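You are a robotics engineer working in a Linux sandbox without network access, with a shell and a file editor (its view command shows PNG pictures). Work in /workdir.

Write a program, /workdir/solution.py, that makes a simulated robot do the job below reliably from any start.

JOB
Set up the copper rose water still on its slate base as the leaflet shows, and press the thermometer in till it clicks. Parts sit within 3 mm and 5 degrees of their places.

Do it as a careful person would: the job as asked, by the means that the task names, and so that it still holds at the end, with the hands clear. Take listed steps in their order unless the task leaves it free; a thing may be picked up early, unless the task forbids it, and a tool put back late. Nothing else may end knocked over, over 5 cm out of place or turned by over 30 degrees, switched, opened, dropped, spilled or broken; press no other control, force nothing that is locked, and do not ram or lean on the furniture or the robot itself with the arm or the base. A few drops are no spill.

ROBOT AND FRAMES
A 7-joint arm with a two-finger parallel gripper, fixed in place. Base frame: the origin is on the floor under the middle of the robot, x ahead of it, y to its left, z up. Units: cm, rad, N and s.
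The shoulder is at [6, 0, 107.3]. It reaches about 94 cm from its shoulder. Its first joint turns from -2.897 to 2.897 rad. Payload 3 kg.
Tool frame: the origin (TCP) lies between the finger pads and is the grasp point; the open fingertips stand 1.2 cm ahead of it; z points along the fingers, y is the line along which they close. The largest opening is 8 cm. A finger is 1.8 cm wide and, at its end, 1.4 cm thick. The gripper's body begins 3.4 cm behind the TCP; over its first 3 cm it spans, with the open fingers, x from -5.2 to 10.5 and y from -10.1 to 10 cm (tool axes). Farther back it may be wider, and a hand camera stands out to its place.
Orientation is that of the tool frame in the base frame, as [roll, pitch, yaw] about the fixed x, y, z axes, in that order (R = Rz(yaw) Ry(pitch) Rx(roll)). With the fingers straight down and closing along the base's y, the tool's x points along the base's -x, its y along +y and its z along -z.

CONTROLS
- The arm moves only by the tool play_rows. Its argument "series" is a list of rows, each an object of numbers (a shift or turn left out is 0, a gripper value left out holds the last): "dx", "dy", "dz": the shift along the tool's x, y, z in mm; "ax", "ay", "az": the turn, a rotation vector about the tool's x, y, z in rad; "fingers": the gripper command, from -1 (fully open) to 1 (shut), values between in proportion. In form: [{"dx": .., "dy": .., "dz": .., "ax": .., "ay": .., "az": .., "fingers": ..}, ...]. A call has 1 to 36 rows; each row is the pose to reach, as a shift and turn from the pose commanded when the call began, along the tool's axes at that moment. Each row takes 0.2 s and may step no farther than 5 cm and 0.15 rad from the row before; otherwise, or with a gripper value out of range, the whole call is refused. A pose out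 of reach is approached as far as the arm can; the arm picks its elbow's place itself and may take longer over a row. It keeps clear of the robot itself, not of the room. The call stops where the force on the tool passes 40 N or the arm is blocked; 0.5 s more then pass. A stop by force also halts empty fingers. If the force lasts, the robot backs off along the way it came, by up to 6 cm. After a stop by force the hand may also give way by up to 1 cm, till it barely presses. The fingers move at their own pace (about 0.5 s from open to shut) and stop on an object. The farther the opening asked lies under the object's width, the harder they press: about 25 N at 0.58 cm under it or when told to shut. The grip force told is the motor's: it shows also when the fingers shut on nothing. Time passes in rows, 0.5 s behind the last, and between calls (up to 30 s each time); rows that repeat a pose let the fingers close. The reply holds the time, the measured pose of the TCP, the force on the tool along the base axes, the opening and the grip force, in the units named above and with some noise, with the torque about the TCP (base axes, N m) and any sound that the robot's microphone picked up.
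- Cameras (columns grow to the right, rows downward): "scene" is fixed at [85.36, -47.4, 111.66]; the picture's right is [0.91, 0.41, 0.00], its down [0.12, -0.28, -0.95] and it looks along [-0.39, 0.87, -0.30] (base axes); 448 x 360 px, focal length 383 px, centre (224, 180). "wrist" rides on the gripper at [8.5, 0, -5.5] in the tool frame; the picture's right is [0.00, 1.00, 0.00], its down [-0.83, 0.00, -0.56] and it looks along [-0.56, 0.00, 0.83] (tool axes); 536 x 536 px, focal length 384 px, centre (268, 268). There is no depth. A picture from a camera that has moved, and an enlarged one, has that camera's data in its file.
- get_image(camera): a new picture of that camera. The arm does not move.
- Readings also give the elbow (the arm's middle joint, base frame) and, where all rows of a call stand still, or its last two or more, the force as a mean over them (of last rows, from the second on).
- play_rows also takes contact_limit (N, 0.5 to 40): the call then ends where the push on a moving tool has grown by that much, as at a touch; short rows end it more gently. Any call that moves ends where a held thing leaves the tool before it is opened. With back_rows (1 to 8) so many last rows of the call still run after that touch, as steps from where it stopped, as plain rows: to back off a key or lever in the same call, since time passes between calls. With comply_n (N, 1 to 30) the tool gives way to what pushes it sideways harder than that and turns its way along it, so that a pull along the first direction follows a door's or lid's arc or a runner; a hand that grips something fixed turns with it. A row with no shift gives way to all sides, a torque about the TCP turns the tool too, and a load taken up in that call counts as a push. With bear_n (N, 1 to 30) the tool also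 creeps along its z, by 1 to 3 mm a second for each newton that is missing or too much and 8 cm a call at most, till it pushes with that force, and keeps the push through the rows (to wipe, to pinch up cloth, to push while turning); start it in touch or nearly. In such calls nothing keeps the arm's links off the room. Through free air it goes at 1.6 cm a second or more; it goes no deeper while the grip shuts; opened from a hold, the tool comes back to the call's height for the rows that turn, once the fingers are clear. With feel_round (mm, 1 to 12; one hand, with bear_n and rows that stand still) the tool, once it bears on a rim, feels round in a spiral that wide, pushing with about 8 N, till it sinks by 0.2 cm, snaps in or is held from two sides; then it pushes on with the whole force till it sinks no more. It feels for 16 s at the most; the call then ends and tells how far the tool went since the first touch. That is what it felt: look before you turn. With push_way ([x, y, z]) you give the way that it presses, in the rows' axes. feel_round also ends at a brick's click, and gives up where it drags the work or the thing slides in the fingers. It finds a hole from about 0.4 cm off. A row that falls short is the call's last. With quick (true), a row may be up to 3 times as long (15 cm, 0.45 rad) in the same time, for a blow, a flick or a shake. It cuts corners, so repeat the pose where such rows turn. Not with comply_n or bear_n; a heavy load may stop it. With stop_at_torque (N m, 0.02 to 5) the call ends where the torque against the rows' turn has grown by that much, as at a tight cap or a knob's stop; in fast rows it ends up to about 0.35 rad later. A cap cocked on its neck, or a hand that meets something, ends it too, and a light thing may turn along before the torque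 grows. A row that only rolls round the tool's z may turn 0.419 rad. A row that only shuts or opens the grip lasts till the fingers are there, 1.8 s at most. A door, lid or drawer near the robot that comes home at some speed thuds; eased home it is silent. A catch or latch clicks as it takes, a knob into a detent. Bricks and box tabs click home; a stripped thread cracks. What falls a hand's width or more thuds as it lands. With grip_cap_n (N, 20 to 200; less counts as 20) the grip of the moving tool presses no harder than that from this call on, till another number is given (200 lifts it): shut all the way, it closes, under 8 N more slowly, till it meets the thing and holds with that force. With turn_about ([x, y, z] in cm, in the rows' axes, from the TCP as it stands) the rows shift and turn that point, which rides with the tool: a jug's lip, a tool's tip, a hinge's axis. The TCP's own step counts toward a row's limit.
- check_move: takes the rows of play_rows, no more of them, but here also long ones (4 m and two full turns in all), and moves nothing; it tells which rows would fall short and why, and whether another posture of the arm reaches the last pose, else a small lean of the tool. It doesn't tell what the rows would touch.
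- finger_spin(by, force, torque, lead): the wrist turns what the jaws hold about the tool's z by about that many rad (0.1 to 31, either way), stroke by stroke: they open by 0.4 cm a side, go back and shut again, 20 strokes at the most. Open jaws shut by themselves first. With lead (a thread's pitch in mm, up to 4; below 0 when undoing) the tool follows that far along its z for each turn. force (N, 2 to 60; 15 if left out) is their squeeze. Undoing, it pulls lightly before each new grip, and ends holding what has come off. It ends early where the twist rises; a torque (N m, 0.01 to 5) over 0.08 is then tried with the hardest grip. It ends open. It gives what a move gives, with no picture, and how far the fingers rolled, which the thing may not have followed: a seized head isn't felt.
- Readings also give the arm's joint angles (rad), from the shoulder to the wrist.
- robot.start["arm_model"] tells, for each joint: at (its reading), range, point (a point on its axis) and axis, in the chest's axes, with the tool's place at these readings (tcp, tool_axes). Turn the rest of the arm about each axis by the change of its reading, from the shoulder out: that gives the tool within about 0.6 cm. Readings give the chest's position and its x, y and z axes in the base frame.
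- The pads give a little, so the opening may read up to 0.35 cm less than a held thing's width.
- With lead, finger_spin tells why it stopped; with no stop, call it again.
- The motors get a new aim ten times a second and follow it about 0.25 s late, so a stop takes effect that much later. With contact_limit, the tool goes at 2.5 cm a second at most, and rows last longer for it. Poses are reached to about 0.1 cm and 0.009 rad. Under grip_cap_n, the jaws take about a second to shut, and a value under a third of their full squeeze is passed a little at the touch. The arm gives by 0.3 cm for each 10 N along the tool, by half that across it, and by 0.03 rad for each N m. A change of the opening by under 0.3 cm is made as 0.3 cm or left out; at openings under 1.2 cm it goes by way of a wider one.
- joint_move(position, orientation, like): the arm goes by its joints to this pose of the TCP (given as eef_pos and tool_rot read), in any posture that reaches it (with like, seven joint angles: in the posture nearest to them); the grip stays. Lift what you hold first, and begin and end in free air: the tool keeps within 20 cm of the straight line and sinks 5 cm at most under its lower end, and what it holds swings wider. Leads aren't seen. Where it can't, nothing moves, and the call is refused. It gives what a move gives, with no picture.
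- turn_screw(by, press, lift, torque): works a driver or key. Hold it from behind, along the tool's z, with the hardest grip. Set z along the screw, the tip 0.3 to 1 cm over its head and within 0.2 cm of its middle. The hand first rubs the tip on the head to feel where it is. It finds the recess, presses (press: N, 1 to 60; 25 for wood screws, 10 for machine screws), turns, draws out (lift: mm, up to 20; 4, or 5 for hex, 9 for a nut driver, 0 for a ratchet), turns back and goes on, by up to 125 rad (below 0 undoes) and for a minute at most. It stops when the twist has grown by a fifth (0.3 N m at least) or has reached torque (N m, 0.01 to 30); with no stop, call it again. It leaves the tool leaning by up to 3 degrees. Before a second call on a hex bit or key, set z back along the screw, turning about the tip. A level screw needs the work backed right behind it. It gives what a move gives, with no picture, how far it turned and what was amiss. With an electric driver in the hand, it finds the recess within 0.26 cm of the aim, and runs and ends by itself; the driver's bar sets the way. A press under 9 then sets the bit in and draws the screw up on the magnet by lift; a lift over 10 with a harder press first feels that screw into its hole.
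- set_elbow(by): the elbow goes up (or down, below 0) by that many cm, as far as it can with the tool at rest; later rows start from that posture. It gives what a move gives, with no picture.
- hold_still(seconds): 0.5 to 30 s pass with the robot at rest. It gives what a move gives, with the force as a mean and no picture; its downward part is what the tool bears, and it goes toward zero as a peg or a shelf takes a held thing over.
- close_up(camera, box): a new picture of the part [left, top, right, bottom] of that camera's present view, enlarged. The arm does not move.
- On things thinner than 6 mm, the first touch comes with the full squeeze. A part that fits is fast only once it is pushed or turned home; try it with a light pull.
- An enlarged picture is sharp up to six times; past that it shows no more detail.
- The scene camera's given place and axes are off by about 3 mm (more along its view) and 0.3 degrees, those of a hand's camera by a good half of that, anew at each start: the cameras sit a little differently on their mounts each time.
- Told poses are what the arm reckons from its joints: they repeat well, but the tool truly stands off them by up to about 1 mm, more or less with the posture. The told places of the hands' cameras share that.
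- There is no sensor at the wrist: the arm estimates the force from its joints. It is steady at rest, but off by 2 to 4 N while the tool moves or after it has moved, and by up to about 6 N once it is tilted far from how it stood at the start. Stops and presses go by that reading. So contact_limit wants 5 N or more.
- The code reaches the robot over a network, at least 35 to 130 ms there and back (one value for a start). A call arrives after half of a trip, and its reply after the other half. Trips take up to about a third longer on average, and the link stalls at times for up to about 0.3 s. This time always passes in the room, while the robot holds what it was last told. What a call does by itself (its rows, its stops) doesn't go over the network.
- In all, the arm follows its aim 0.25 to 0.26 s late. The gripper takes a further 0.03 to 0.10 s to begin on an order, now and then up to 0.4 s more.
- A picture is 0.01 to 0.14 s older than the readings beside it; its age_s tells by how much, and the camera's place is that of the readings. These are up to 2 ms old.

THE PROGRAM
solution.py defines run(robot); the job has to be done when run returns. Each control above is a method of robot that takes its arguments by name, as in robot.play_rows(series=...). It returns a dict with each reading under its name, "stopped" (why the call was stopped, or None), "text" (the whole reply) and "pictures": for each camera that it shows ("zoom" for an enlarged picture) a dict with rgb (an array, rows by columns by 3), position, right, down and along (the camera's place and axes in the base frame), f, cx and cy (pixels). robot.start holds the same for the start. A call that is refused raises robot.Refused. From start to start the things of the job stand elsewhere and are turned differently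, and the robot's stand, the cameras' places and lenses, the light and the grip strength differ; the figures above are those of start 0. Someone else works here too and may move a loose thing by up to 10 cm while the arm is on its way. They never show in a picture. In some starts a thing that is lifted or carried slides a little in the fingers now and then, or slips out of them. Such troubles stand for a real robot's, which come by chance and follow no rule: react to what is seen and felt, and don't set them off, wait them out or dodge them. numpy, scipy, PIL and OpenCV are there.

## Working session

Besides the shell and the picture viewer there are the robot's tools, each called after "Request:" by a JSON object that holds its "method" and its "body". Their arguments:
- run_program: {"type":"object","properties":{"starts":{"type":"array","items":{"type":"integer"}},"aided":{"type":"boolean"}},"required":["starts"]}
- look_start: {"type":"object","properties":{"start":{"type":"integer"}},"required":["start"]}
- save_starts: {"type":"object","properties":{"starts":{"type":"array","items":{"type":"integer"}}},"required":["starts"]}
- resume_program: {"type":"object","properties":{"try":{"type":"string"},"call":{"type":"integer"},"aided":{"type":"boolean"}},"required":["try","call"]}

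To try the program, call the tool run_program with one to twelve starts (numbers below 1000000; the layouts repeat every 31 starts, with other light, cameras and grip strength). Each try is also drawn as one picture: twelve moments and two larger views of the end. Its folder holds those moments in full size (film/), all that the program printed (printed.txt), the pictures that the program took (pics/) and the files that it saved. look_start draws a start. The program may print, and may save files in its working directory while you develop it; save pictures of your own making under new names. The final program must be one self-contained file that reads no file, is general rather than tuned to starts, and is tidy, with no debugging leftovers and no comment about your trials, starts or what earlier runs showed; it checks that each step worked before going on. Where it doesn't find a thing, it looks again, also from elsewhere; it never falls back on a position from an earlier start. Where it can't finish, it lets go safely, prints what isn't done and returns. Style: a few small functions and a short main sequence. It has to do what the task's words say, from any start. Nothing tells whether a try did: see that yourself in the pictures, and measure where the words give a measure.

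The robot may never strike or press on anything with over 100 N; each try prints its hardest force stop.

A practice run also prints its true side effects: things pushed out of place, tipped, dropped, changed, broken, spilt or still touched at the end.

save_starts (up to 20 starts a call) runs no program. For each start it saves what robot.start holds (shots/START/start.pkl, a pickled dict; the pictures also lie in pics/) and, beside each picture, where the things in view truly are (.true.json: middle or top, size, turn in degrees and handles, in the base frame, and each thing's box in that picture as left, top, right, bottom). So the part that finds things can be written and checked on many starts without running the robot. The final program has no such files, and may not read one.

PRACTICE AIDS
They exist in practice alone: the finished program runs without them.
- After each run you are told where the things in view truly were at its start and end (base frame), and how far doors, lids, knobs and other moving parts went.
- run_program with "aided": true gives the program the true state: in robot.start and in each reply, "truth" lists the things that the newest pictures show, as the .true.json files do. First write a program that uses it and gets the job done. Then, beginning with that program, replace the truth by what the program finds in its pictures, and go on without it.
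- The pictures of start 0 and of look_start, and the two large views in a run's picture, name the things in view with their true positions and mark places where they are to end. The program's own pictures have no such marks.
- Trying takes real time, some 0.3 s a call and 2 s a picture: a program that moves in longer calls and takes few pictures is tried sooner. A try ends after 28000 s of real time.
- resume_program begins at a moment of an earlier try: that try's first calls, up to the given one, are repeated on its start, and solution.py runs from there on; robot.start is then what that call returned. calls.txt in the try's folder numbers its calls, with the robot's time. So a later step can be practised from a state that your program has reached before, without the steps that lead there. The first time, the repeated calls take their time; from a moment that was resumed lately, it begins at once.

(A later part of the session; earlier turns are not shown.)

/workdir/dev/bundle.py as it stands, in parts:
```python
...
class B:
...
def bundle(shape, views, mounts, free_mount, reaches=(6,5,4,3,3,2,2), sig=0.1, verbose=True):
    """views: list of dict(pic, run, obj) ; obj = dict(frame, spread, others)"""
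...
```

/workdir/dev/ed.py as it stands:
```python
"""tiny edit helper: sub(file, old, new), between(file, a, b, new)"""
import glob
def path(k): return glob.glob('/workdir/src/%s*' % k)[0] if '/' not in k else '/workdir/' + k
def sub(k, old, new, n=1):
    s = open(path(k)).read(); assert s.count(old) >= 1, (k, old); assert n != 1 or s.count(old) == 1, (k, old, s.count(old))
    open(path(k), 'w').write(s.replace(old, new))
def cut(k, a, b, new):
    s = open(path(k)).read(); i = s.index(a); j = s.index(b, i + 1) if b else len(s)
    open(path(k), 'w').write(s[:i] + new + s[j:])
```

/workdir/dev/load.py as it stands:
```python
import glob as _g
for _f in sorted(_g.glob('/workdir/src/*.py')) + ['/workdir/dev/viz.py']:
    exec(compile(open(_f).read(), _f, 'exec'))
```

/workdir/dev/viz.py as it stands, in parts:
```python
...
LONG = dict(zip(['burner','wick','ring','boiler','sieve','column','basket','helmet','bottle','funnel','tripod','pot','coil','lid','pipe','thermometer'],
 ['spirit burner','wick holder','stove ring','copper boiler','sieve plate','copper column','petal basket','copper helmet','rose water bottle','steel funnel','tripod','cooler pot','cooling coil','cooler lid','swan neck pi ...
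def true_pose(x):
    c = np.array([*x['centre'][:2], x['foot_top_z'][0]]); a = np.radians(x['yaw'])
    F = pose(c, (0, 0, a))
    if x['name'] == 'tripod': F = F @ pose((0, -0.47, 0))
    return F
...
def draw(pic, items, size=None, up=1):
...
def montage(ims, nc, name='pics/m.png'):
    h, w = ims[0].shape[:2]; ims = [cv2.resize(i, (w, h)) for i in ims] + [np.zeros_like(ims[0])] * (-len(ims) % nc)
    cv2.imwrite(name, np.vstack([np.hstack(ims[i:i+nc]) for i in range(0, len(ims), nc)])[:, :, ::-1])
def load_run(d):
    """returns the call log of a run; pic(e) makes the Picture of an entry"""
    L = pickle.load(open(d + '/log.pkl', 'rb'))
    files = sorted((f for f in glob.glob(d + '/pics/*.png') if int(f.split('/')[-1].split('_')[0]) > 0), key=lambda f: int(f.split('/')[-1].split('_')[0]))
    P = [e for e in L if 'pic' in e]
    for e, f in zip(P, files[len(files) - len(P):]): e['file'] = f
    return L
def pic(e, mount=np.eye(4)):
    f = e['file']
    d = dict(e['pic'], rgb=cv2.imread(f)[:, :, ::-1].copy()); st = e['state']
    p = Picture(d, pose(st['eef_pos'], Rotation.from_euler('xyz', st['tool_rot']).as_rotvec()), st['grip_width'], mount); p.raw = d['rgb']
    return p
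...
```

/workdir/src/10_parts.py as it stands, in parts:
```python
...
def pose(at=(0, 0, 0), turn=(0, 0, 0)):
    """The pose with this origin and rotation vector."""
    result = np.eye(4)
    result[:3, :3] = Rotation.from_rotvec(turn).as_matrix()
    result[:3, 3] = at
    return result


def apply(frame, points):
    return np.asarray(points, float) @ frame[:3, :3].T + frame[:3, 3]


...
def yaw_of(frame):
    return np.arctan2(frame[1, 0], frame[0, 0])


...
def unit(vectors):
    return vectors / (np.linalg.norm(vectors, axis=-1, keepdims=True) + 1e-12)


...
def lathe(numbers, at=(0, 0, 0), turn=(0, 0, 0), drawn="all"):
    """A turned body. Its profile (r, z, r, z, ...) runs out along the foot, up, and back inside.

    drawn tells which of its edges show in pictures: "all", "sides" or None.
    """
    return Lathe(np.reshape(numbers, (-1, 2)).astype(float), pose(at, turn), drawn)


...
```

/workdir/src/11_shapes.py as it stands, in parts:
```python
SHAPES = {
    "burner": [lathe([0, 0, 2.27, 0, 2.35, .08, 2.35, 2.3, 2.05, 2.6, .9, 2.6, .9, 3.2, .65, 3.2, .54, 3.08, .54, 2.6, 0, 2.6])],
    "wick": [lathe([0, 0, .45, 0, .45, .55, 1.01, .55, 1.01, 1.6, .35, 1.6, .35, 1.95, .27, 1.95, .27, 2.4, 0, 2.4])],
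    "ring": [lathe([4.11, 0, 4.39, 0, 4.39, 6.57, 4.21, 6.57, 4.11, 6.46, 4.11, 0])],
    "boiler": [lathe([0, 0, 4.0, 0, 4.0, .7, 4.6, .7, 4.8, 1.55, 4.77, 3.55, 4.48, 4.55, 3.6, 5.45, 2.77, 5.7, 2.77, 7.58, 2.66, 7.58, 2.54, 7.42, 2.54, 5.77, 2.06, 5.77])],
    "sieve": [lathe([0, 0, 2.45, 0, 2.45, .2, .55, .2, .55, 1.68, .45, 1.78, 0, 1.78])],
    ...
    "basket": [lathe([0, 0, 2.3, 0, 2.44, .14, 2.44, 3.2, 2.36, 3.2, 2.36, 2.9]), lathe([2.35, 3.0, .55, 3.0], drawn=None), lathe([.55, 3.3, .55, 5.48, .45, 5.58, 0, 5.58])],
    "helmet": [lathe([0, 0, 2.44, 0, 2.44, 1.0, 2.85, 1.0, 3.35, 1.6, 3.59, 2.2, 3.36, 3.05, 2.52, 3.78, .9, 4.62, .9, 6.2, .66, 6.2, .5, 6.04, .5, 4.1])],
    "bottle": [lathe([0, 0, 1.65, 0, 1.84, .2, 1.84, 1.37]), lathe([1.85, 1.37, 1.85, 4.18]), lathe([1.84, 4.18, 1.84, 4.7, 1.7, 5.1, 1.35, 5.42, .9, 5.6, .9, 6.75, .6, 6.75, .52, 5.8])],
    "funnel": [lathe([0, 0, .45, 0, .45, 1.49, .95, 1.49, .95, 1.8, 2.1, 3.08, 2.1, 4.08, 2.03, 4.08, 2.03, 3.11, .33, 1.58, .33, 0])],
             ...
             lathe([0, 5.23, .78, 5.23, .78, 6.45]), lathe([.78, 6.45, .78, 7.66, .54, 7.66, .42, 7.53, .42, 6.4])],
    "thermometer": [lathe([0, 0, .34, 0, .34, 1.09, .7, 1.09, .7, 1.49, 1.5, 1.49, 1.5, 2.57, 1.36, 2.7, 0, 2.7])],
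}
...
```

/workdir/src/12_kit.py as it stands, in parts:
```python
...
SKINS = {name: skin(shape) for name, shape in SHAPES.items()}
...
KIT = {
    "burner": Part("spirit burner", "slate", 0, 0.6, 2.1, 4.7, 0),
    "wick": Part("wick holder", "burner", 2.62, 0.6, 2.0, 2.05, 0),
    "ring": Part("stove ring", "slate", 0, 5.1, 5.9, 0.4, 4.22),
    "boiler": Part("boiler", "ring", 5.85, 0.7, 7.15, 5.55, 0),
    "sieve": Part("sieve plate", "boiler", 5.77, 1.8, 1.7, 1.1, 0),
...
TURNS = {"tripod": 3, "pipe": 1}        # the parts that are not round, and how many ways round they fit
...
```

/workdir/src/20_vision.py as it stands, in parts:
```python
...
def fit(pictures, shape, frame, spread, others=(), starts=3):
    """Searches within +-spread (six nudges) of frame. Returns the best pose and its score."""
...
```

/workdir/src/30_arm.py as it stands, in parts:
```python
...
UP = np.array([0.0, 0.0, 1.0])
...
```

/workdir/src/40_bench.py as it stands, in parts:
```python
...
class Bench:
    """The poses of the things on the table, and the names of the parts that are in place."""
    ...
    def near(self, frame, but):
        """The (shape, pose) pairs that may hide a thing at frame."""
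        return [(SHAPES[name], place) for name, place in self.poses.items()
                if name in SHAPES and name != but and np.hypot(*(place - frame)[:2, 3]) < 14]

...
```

```bash
cd /workdir && cat > dev/b1.py <<'EOF'
exec(open('/workdir/dev/load.py').read())
import sys
RUNS = sorted(glob.glob('runs/015_*') + glob.glob('runs/014_*'))
def centre(name, F):
    P = SKINS[name]; return apply(F, (P.min(0) + P.max(0)) / 2 * [0, 0, 1])
def entries(runs=RUNS):
    for r in runs:
        for e in load_run(r):
            if 'fit' in e and e['truth']:
                kind, name = e['tag'].split(); t = [x for x in e['truth'] if x['name'] == LONG[name]]
                if not t or t[0]['tilt'] > 2: continue
                t = t[0]; c = np.array(t['centre'], float)
                if name == 'tripod': c[:2] = true_pose(t)[:2, 3]
                if kind == 'see': kind = 'seat' if np.hypot(*(e['guess'] - e['poses']['slate'])[:2, 3]) < 8.2 and e['guess'][2, 3] > 75.7 else 'pick'
                yield r, e, kind, name, t, c
if __name__ == '__main__':
    out = {}
    for r, e, kind, name, t, c in entries():
        st = e['state']; R = Rotation.from_euler('xyz', st['tool_rot']).as_matrix(); h = np.arctan2(-R[0, 1], R[1, 1])
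        d = centre(name, e['fit']) - c
        d[2] = e['fit'][2, 3] - t['foot_top_z'][0]
        if np.abs(d).max() < 0.5: out.setdefault((name, kind), []).append(Rotation.from_rotvec([0, 0, -h]).apply(d))
    for n in KIT:
        print('%-12s' % n, *['%s n%2d %s sd%s' % (k, len(out[n, k]), np.mean(out[n, k], 0).round(2), np.std(out[n, k], 0).round(2)) for k in ('pick', 'grip', 'seat') if (n, k) in out])
EOF
python3 dev/b1.py
```

```text
burner       pick n12 [ 0.04  0.01 -0.05] sd[0.05 0.05 0.02] grip n22 [ 0.02  0.02 -0.04] sd[0.06 0.05 0.04] seat n11 [-0.   -0.02 -0.04] sd[0.05 0.05 0.02]
wick         pick n11 [ 0.01  0.03 -0.01] sd[0.06 0.05 0.03] grip n23 [ 0.03  0.02 -0.06] sd[0.07 0.05 0.05] seat n11 [ 0.03  0.01 -0.01] sd[0.07 0.06 0.1 ]
ring         pick n11 [ 0.02  0.02 -0.02] sd[0.05 0.05 0.02] grip n22 [0.01 0.02 0.01] sd[0.06 0.06 0.04] seat n11 [ 0.    0.02 -0.01] sd[0.06 0.07 0.02]
boiler       pick n11 [-0.03 -0.01  0.04] sd[0.06 0.06 0.03] grip n22 [-0.06 -0.01  0.06] sd[0.05 0.05 0.03] seat n11 [-0.05 -0.01  0.06] sd[0.07 0.05 0.02]
sieve        pick n11 [-0.01  0.02 -0.04] sd[0.06 0.05 0.02] grip n22 [-0.02  0.01 -0.  ] sd[0.05 0.04 0.03] seat n11 [ 0.01  0.02 -0.04] sd[0.06 0.06 0.02]
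column       pick n12 [-0.02  0.   -0.01] sd[0.05 0.05 0.03] grip n22 [-0.01  0.   -0.02] sd[0.04 0.05 0.04] seat n11 [-0.02  0.   -0.02] sd[0.06 0.05 0.02]
basket       pick n12 [-0.01  0.   -0.01] sd[0.05 0.07 0.01] grip n21 [-0.02  0.01  0.  ] sd[0.05 0.06 0.03] seat n10 [-0.02  0.01 -0.01] sd[0.04 0.05 0.02]
helmet       pick n11 [ 0.01  0.02 -0.07] sd[0.07 0.04 0.02] grip n21 [-0.01  0.   -0.02] sd[0.04 0.06 0.04] seat n10 [ 0.01  0.   -0.09] sd[0.06 0.06 0.02]
bottle       pick n10 [-0.07 -0.02  0.06] sd[0.04 0.06 0.03] grip n31 [-0.09  0.    0.07] sd[0.05 0.05 0.05] seat n10 [-0.08  0.01  0.13] sd[0.06 0.07 0.01]
funnel       pick n10 [ 0.02  0.02 -0.03] sd[0.05 0.04 0.02] grip n20 [-0.    0.02 -0.01] sd[0.04 0.05 0.04] seat n10 [ 0.    0.01 -0.02] sd[0.04 0.05 0.03]
tripod       pick n10 [-0.01  0.01  0.04] sd[0.02 0.07 0.02] grip n20 [-0.    0.01  0.08] sd[0.04 0.07 0.05] seat n10 [0.02 0.01 0.04] sd[0.06 0.07 0.02]
pot          pick n10 [ 0.01  0.02 -0.03] sd[0.05 0.03 0.02] grip n20 [-0.    0.01  0.02] sd[0.05 0.06 0.04] seat n10 [ 0.02  0.01 -0.02] sd[0.04 0.05 0.02]
coil         pick n10 [ 0.07 -0.   -0.06] sd[0.07 0.06 0.02] grip n20 [ 0.13  0.03 -0.01] sd[0.11 0.06 0.08] seat n10 [ 0.06  0.01 -0.09] sd[0.07 0.07 0.06]
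lid          pick n11 [-0.    0.03 -0.06] sd[0.04 0.05 0.03] grip n25 [ 0.01  0.01 -0.03] sd[0.03 0.05 0.04] seat n10 [-0.    0.02 -0.06] sd[0.05 0.06 0.03]
pipe         pick n10 [-0.01  0.01 -0.05] sd[0.05 0.05 0.01] grip n20 [-0.01  0.02 -0.02] sd[0.05 0.06 0.04] seat n10 [-0.02  0.03 -0.1 ] sd[0.03 0.03 0.04]
thermometer  pick n 9 [ 0.03  0.   -0.04] sd[0.04 0.05 0.01] grip n71 [ 0.03  0.03 -0.03] sd[0.06 0.07 0.03] seat n 5 [ 0.02  0.02 -0.03] sd[0.05 0.03 0.02]
```

```bash
cd /workdir && cat > dev/b2.py <<'EOF'
exec(open('/workdir/dev/b1.py').read().split("if __name__")[0]); exec(open('/workdir/dev/bundle.py').read().split('\n', 1)[1])
E = list(entries()); tiles_ = []
for n in sys.argv[1:]:
    views, mounts, seen = [], {}, {}
    for r, e, kind, name, t, c in E:
        if name != n or np.abs(centre(name, e['fit']) - c).max() > .4: continue
        seen[r, kind] = seen.get((r, kind), 0) + 1
        if seen[r, kind] > 2: continue
        F = pose((*c[:2], t['foot_top_z'][0]), (0, 0, yaw_of(e['fit']))); b = Bench(); b.poses = e.get('poses', {})
        mounts[r] = e['mount']; a = .015 if kind == 'grip' else .005
        views.append(dict(pic=pic(e), run=r, play=1e-4, kind=kind, obj=dict(frame=F, spread=np.array([.06, .06, .04, a, a, .02 * (n in TURNS)]), others=b.near(F, n))))
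    shape = [B(l, 0) for l in SHAPES[n]]
    if n == 'tripod':
        for l in shape[1:]: l.keys = B(SHAPES[n][1], 1).keys; l.fkeys = {('f', 'R'): unit(l.frame[:3, 3])}
    if n == 'pipe':
        shape = [B(l, g) for g, l in zip((0, 0, 0, 0, 1, 2, 2), SHAPES[n])]; shape[4].fkeys = {('f', 'H'): np.array([0, 0, 1.])}
    sd = bundle(shape, views, mounts, False, reaches=(5, 4, 3, 3, 2, 2), sig=0.05)
    print(n, len(views), 'rms %.2f' % np.mean([v.get('rms', 0) for v in views]))
    for l, o in zip(shape, SHAPES[n]):
        if l.drawn: print('   ', ' '.join('%.2f,%.2f' % tuple(p) + ('' if np.abs(p - q).max() < .025 else '(%+.2f%+.2f)' % tuple(p - q)) for p, q in zip(l.profile, o.profile)), (l.frame - o.frame)[:3, 3] if (l.frame != o.frame).any() else '')
    for k in ('pick', 'grip', 'seat'):
        v = [v for v in views if v['kind'] == k][1]; tiles_.append(draw(v['pic'], [(shape, v['obj']['frame'], (0, 255, 255), v['obj']['others'])], up=600 / v['pic'].rgb.shape[0]))
montage(tiles_[:9], 3)
EOF
time python3 dev/b2.py bottle coil boiler helmet lid pipe thermometer wick burner tripod
```

```text
bottle 40 rms 0.60
    0.00,0.00 1.65,0.00 1.85,0.22 1.85,1.39 
    1.86,1.39 1.86,4.17 
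    1.85,4.17 1.85,4.66(+0.01-0.04) 1.67,5.14(-0.03+0.04) 1.35,5.40 0.89,5.62 0.89,6.77 0.60,6.77 0.49,5.82(-0.03+0.02) 
coil 40 rms 0.65
    0.00,0.00 0.42,0.00 0.42,2.50 1.04,2.50 1.04,2.85(-0.00-0.05) 0.00,2.85(+0.00-0.05) 
    0.00,8.36(+0.00-0.04) 0.80,8.36(-0.00-0.04) 0.80,9.83(-0.00+0.03) 
    0.80,9.83(-0.00+0.03) 0.80,11.41(-0.00+0.04) 0.69,11.41(-0.01+0.04) 0.51,11.24(+0.01+0.07) 0.51,9.94(+0.01-0.06) 
    2.61,3.65(-0.04-0.05) 2.61,6.85(-0.04-0.05) 
    2.62,4.46(-0.04-0.04) 2.62,4.46(-0.04-0.05) 
    2.62,5.24(-0.04-0.06) 2.62,5.26(-0.04-0.05) 
    2.62,6.06(-0.04-0.04) 2.62,6.06(-0.04-0.05) 
boiler 44 rms 0.43
    0.00,0.00 4.00,0.00 4.00,0.92(+0.00+0.22) 4.72,0.92(+0.12+0.22) 4.79,1.23(-0.01-0.32) 4.78,3.55 4.50,4.56 3.60,5.45 2.79,5.79(+0.02+0.09) 2.79,7.58 2.67,7.58 2.54,7.39(+0.00-0.03) 2.54,5.79 2.08,5.79 
helmet 41 rms 0.37
    0.00,0.00 2.44,0.00 2.44,1.00 2.85,1.00 3.35,1.56(+0.00-0.04) 3.58,2.20 3.33,3.01(-0.03-0.04) 2.52,3.78 0.90,4.61 0.90,6.20 0.65,6.20 0.50,6.05 0.50,4.10 
lid 41 rms 0.33
    0.89,0.00 3.55,0.00 3.55,0.58 3.99,0.58 3.99,0.76(-0.01-0.04) 1.25,0.76(-0.00-0.04) 1.25,2.18 0.89,2.18 0.89,0.00 
pipe 40 rms 0.43
    0.00,2.08 0.43,2.08 0.43,3.20(+0.01-0.05) 0.84,3.20(+0.01-0.05) 0.84,3.67(+0.01-0.06) 0.47,3.67(-0.01-0.06) 
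    0.47,3.67(-0.01-0.06) 0.47,4.70 
    0.00,0.00 0.43,0.00 0.43,1.16 0.84,1.16 0.84,1.61(+0.01-0.05) 0.47,1.61(-0.01-0.05) 
    0.47,1.61(-0.01-0.05) 0.47,4.70 
    0.47,-6.60 0.47,6.60 [ 0.     0.    -0.067]
    0.00,5.20(+0.00-0.03) 0.78,5.20(-0.00-0.03) 0.78,6.41(-0.00-0.04) 
    0.78,6.41(-0.00-0.04) 0.78,7.67 0.50,7.67(-0.04+0.01) 0.40,7.52 0.40,6.39 
thermometer 32 rms 0.57
    0.00,0.00 0.32,0.00 0.32,1.09 0.70,1.09 0.70,1.47 1.50,1.47 1.50,2.55 1.36,2.68 0.00,2.68 
wick 44 rms 0.69
    0.00,0.00 0.44,0.00 0.44,0.57 1.02,0.57 1.02,1.60 0.34,1.60 0.34,1.96 0.27,1.96 0.27,2.38 0.00,2.38 
burner 45 rms 0.47
    0.00,0.00 2.30,0.00(+0.03+0.00) 2.35,0.09 2.35,2.25(+0.00-0.05) 2.05,2.56(+0.00-0.04) 0.89,2.56(-0.01-0.04) 0.89,3.16(-0.01-0.04) 0.64,3.16(-0.01-0.04) 0.54,3.05(-0.00-0.03) 0.54,2.56(-0.00-0.04) 0.00,2.56(+0.00-0.04) 
tripod 40 rms 0.43
    3.69,10.33 4.06,10.33 4.06,12.30 3.79,12.30 3.69,12.21 3.69,10.33 
    0.00,0.00 0.39,0.00 0.39,11.91 0.30,12.02 0.00,12.02 [0.    0.015 0.   ]
    0.00,0.00 0.39,0.00 0.39,11.91 0.30,12.02 0.00,12.02 [-0.013 -0.007  0.   ]
    0.00,0.00 0.39,0.00 0.39,11.91 0.30,12.02 0.00,12.02 [ 0.013 -0.007  0.   ]
real	0m22.589s
user	0m28.394s
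sys	0m0.455s
```

View /workdir/pics/m.png

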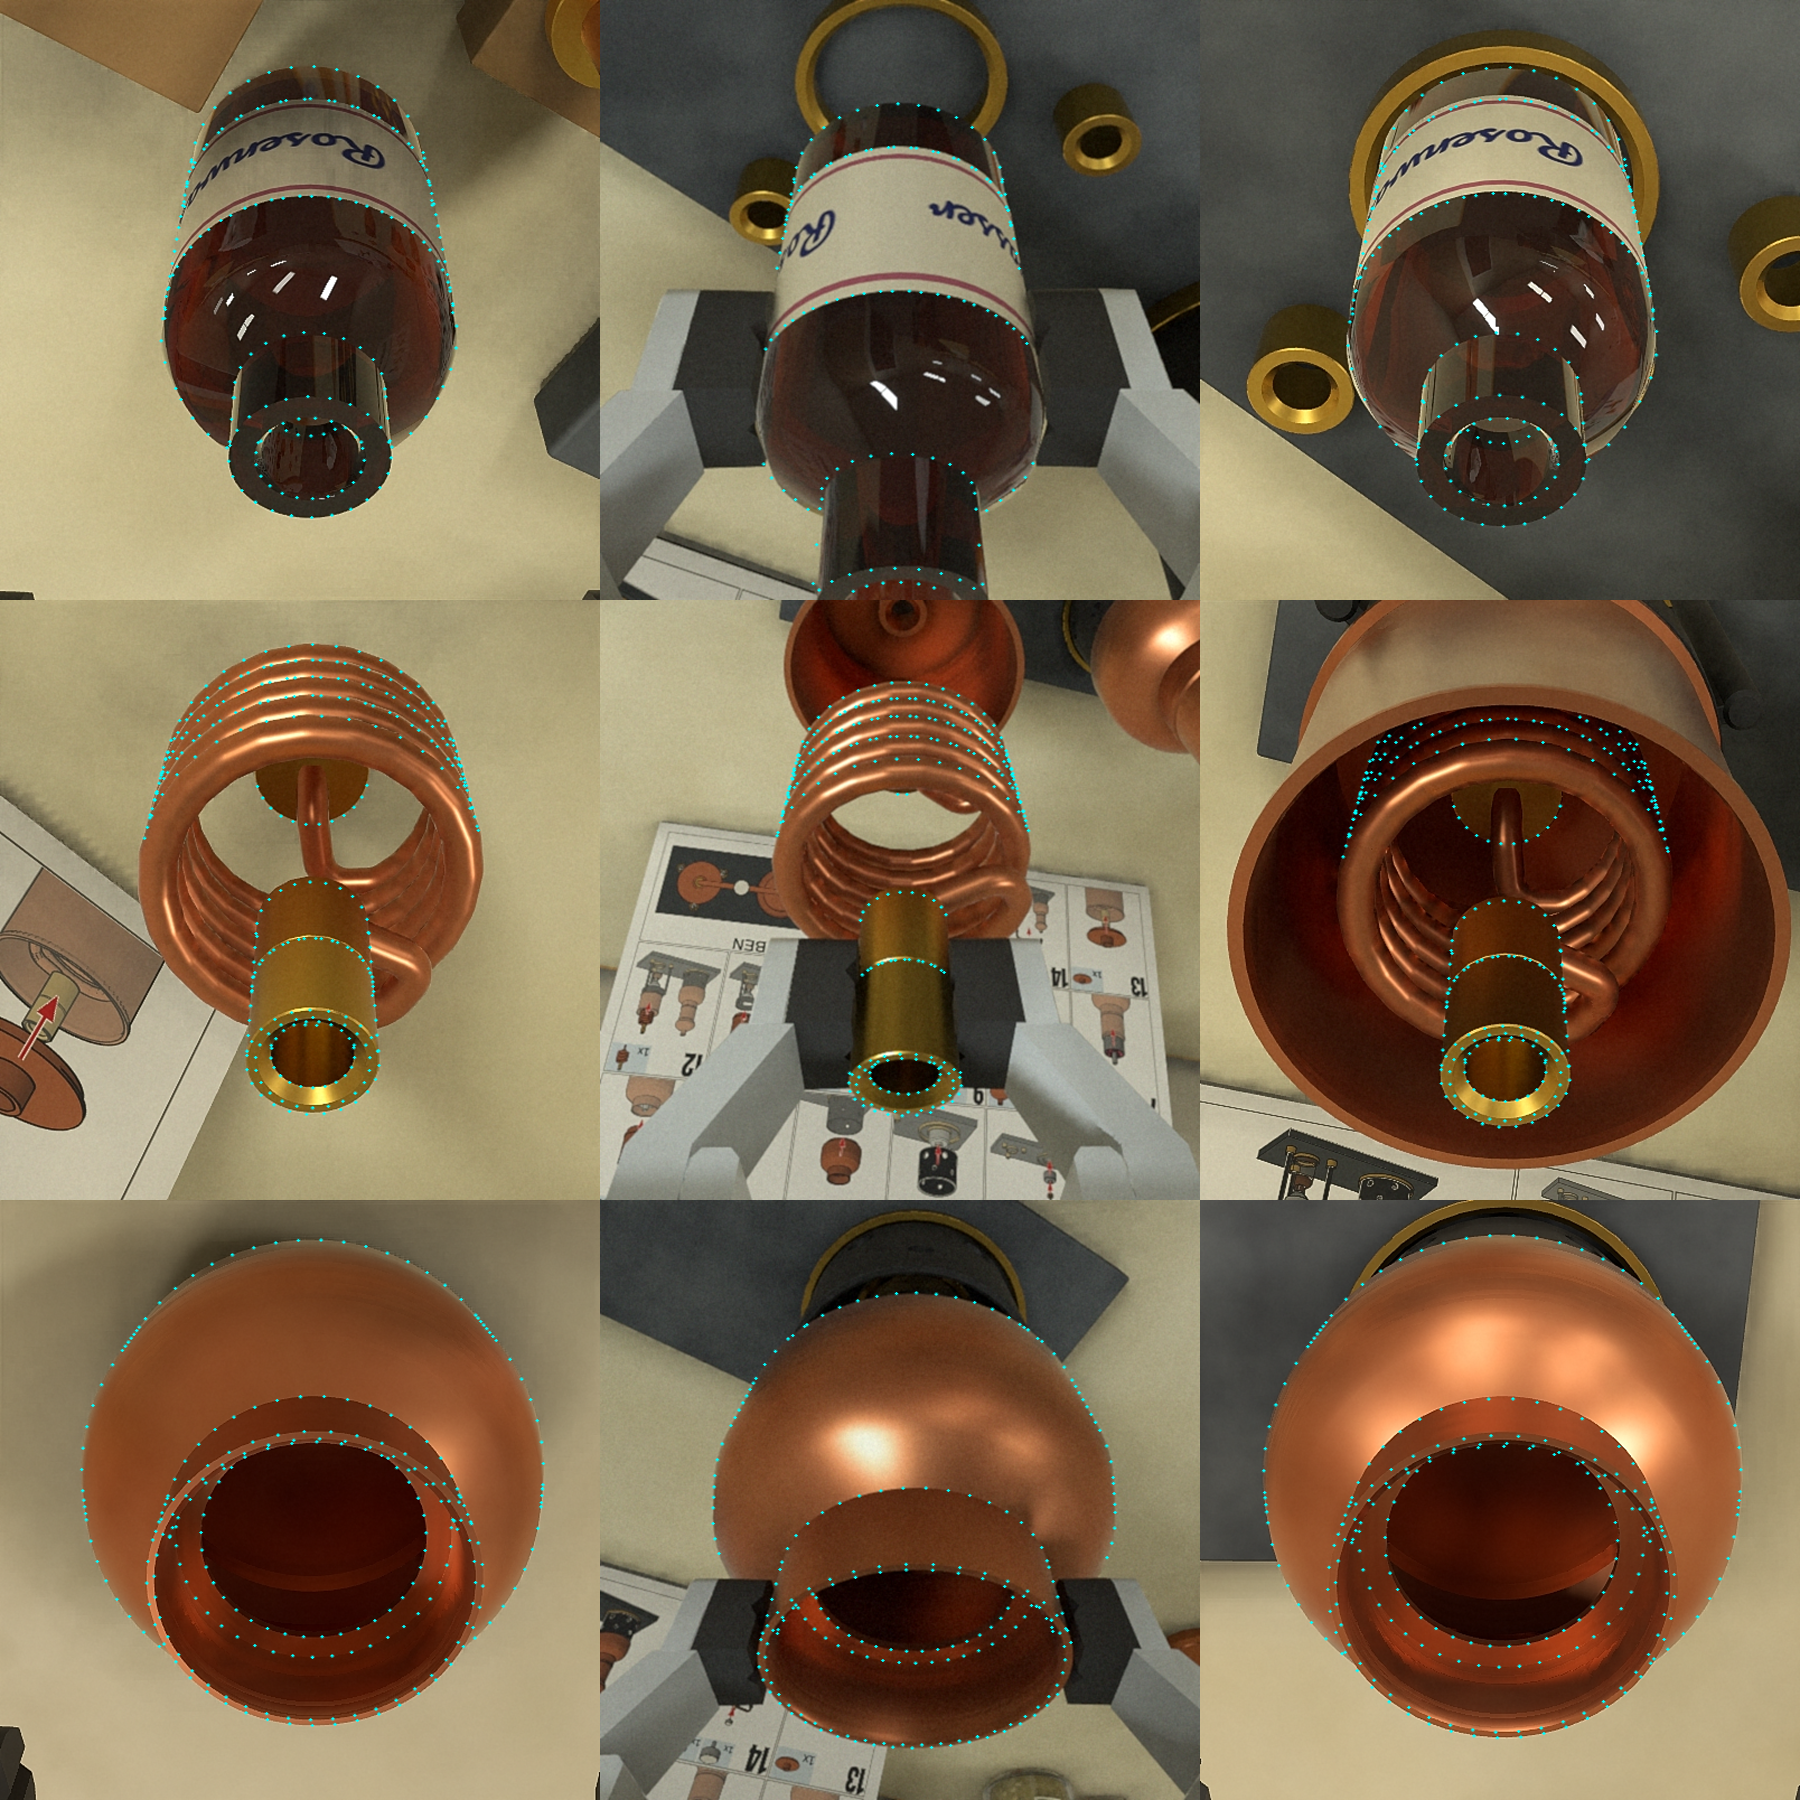

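```bash
cd /workdir && python3 - <<'EOF'
import sys; sys.path.insert(0, '/workdir/dev')
from ed import *
sub('11', "[0, 0, 2.27, 0, 2.35, .08, 2.35, 2.3, 2.05, 2.6, .9, 2.6, .9, 3.2, .65, 3.2, .54, 3.08, .54, 2.6, 0, 2.6]", "[0, 0, 2.3, 0, 2.35, .08, 2.35, 2.25, 2.05, 2.56, .89, 2.56, .89, 3.16, .64, 3.16, .54, 3.05, .54, 2.56, 0, 2.56]")
sub('11', "[0, 0, .45, 0, .45, .55, 1.01, .55, 1.01, 1.6, .35, 1.6, .35, 1.95, .27, 1.95, .27, 2.4, 0, 2.4]", "[0, 0, .44, 0, .44, .57, 1.02, .57, 1.02, 1.6, .34, 1.6, .34, 1.96, .27, 1.96, .27, 2.38, 0, 2.38]")
sub('11', "[0, 0, 4.0, 0, 4.0, .7, 4.6, .7, 4.8, 1.55, 4.77, 3.55, 4.48, 4.55, 3.6, 5.45, 2.77, 5.7, 2.77, 7.58, 2.66, 7.58, 2.54, 7.42, 2.54, 5.77, 2.06, 5.77]", "[0, 0, 4.0, 0, 4.0, .72, 4.6, .72, 4.79, 1.2, 4.78, 3.55, 4.5, 4.56, 3.6, 5.45, 2.79, 5.79, 2.79, 7.58, 2.67, 7.58, 2.54, 7.39, 2.54, 5.79, 2.08, 5.79]")
sub('11', "3.35, 1.6, 3.59, 2.2, 3.36, 3.05, 2.52, 3.78, .9, 4.62, .9, 6.2, .66, 6.2, .5, 6.04", "3.35, 1.56, 3.58, 2.2, 3.33, 3.0, 2.52, 3.76, .9, 4.59, .9, 6.18, .65, 6.18, .5, 6.03")
sub('11', "[lathe([0, 0, 1.65, 0, 1.84, .2, 1.84, 1.37]), lathe([1.85, 1.37, 1.85, 4.18]), lathe([1.84, 4.18, 1.84, 4.7, 1.7, 5.1, 1.35, 5.42, .9, 5.6, .9, 6.75, .6, 6.75, .52, 5.8])]",
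    "[lathe([0, 0, 1.65, 0, 1.85, .22, 1.85, 1.39]), lathe([1.86, 1.39, 1.86, 4.17]), lathe([1.85, 4.17, 1.85, 4.66, 1.67, 5.14, 1.35, 5.4, .89, 5.62, .89, 6.77, .6, 6.77, .49, 5.82])]")
cut('11', '    "coil"', '    "thermometer"', '''    "coil": [lathe([0, 0, .42, 0, .42, 2.5, 1.04, 2.5, 1.04, 2.85, 0, 2.85]), lathe([0, 8.36, .8, 8.36, .8, 9.8]), lathe([.8, 9.8, .8, 11.38, .69, 11.38, .51, 11.2, .51, 10.0]),
             lathe([2.25, 3.25, 2.6, 3.65, 2.6, 6.95, 2.25, 7.35, 1.93, 6.95, 1.93, 3.65, 2.25, 3.25], drawn=None), lathe([2.61, 3.65, 2.61, 6.85]),
             *(lathe([2.62, z, 2.62, z + .01]) for z in (4.45, 5.25, 6.05))],
    "lid": [lathe([.89, 0, 3.55, 0, 3.55, .58, 3.99, .58, 3.99, .76, 1.25, .76, 1.25, 2.18, .89, 2.18, .89, 0])],
    "pipe": [lathe([0, 2.08, .43, 2.08, .43, 3.2, .84, 3.2, .84, 3.67, .47, 3.67], (-7.75, 0, 0)), lathe([.47, 3.67, .47, 4.7], (-7.75, 0, 0), drawn="sides"),
             lathe([0, 0, .43, 0, .43, 1.16, .84, 1.16, .84, 1.61, .47, 1.61], (7.75, 0, 0)), lathe([.47, 1.61, .47, 4.7], (7.75, 0, 0), drawn="sides"),
             lathe([.47, -6.6, .47, 6.6], (0, 0, 5.76), (0, np.pi / 2, 0), "sides"),
             lathe([0, 5.18, .78, 5.18, .78, 6.4]), lathe([.78, 6.4, .78, 7.65, .51, 7.65, .4, 7.51, .4, 6.4])],
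''')
sub('11', "[0, 0, .34, 0, .34, 1.09, .7, 1.09, .7, 1.49, 1.5, 1.49, 1.5, 2.57, 1.36, 2.7, 0, 2.7]", "[0, 0, .32, 0, .32, 1.09, .7, 1.09, .7, 1.47, 1.5, 1.47, 1.5, 2.55, 1.36, 2.68, 0, 2.68]")
EOF
cat > dev/b3.py <<'EOF'
exec(open('/workdir/dev/b1.py').read().split("if __name__")[0])
out = {}
for r, e, kind, name, t, c in entries():
    if kind != 'seat': continue
    st = e['state']; R = Rotation.from_euler('xyz', st['tool_rot']).as_matrix(); h = np.arctan2(-R[0, 1], R[1, 1])
    p = pic(e, e['mount']); b = Bench(); b.poses = e['poses']; o = b.near(e['guess'], name)
    A, s = fit([p], SHAPES[name], e['guess'], [.15, .15, .15, .03, .03, .02 * (name in TURNS)], o)
    Bf, s2 = fit([p], SHAPES[name], e['guess'], [.2, .2, .02, .003, .003, .02 * (name in TURNS)], o)
    for k, F in (('free', A), ('pin', Bf)):
        d = apply(F, KIT[name].height * UP) - c; d[2] = F[2, 3] - t['foot_top_z'][0]
        if np.abs(d).max() < 0.5: out.setdefault((name, k), []).append(np.r_[Rotation.from_rotvec([0, 0, -h]).apply(d), s if k == 'free' else s2])
    out.setdefault((name, 'z'), []).append(e['guess'][2, 3] - t['foot_top_z'][0])
for n in KIT: print('%-12s' % n, *['%s %s sd%s' % (k, np.mean(out[n, k], 0).round(2), np.std(out[n, k], 0)[:2].round(2)) for k in ('free', 'pin')], 'nominal z err %.2f' % np.mean(out[n, 'z']))
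EOF
time python3 dev/b3.py
```

```text
burner       free [-0.   -0.02 -0.    0.66] sd[0.06 0.05] pin [-0.   -0.02 -0.    0.66] sd[0.06 0.05] nominal z err 0.00
wick         free [-0.03  0.    0.05  0.54] sd[0.06 0.06] pin [-0.02  0.    0.03  0.53] sd[0.07 0.06] nominal z err 0.03
ring         free [ 0.    0.03 -0.01  0.62] sd[0.05 0.07] pin [-0.    0.03 -0.01  0.62] sd[0.05 0.07] nominal z err 0.00
boiler       free [-0.02 -0.    0.    0.73] sd[0.06 0.05] pin [-0.03 -0.    0.02  0.73] sd[0.06 0.05] nominal z err 0.06
sieve        free [ 0.01  0.02 -0.04  0.73] sd[0.06 0.06] pin [-0.03  0.02  0.01  0.7 ] sd[0.06 0.06] nominal z err 0.03
column       free [-0.02  0.01 -0.02  0.65] sd[0.06 0.05] pin [-0.03  0.01 -0.    0.65] sd[0.06 0.05] nominal z err 0.04
basket       free [-0.01  0.02 -0.01  0.67] sd[0.04 0.05] pin [-0.04  0.01  0.02  0.66] sd[0.05 0.05] nominal z err 0.03
helmet       free [-0.02  0.01  0.02  0.74] sd[0.05 0.06] pin [-0.02  0.01  0.02  0.74] sd[0.05 0.06] nominal z err 0.03
bottle       free [-0.06  0.01  0.08  0.65] sd[0.06 0.07] pin [-0.03  0.    0.03  0.62] sd[0.06 0.07] nominal z err 0.00
funnel       free [ 0.    0.01 -0.02  0.75] sd[0.04 0.05] pin [ 0.01  0.01 -0.02  0.75] sd[0.04 0.05] nominal z err -0.02
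tripod       free [0.01 0.02 0.04 0.63] sd[0.05 0.07] pin [0.02 0.02 0.03 0.63] sd[0.05 0.07] nominal z err 0.00
pot          free [ 0.03  0.02 -0.02  0.55] sd[0.04 0.05] pin [ 0.04  0.02 -0.03  0.54] sd[0.04 0.05] nominal z err -0.02
coil         free [ 0.03  0.02 -0.05  0.47] sd[0.09 0.06] pin [ 0.01  0.02 -0.05  0.47] sd[0.1  0.06] nominal z err -0.06
lid          free [-0.01  0.02 -0.01  0.66] sd[0.05 0.06] pin [-0.    0.03 -0.03  0.67] sd[0.05 0.06] nominal z err -0.05
pipe         free [ 0.02  0.04 -0.03  0.57] sd[0.05 0.03] pin [-0.01  0.03 -0.01  0.57] sd[0.03 0.03] nominal z err -0.01
thermometer  free [ 0.02  0.03 -0.01  0.76] sd[0.05 0.03] pin [ 0.06  0.03 -0.06  0.73] sd[0.06 0.03] nominal z err -0.09
real	0m33.899s
user	0m42.534s
sys	0m1.095s
```

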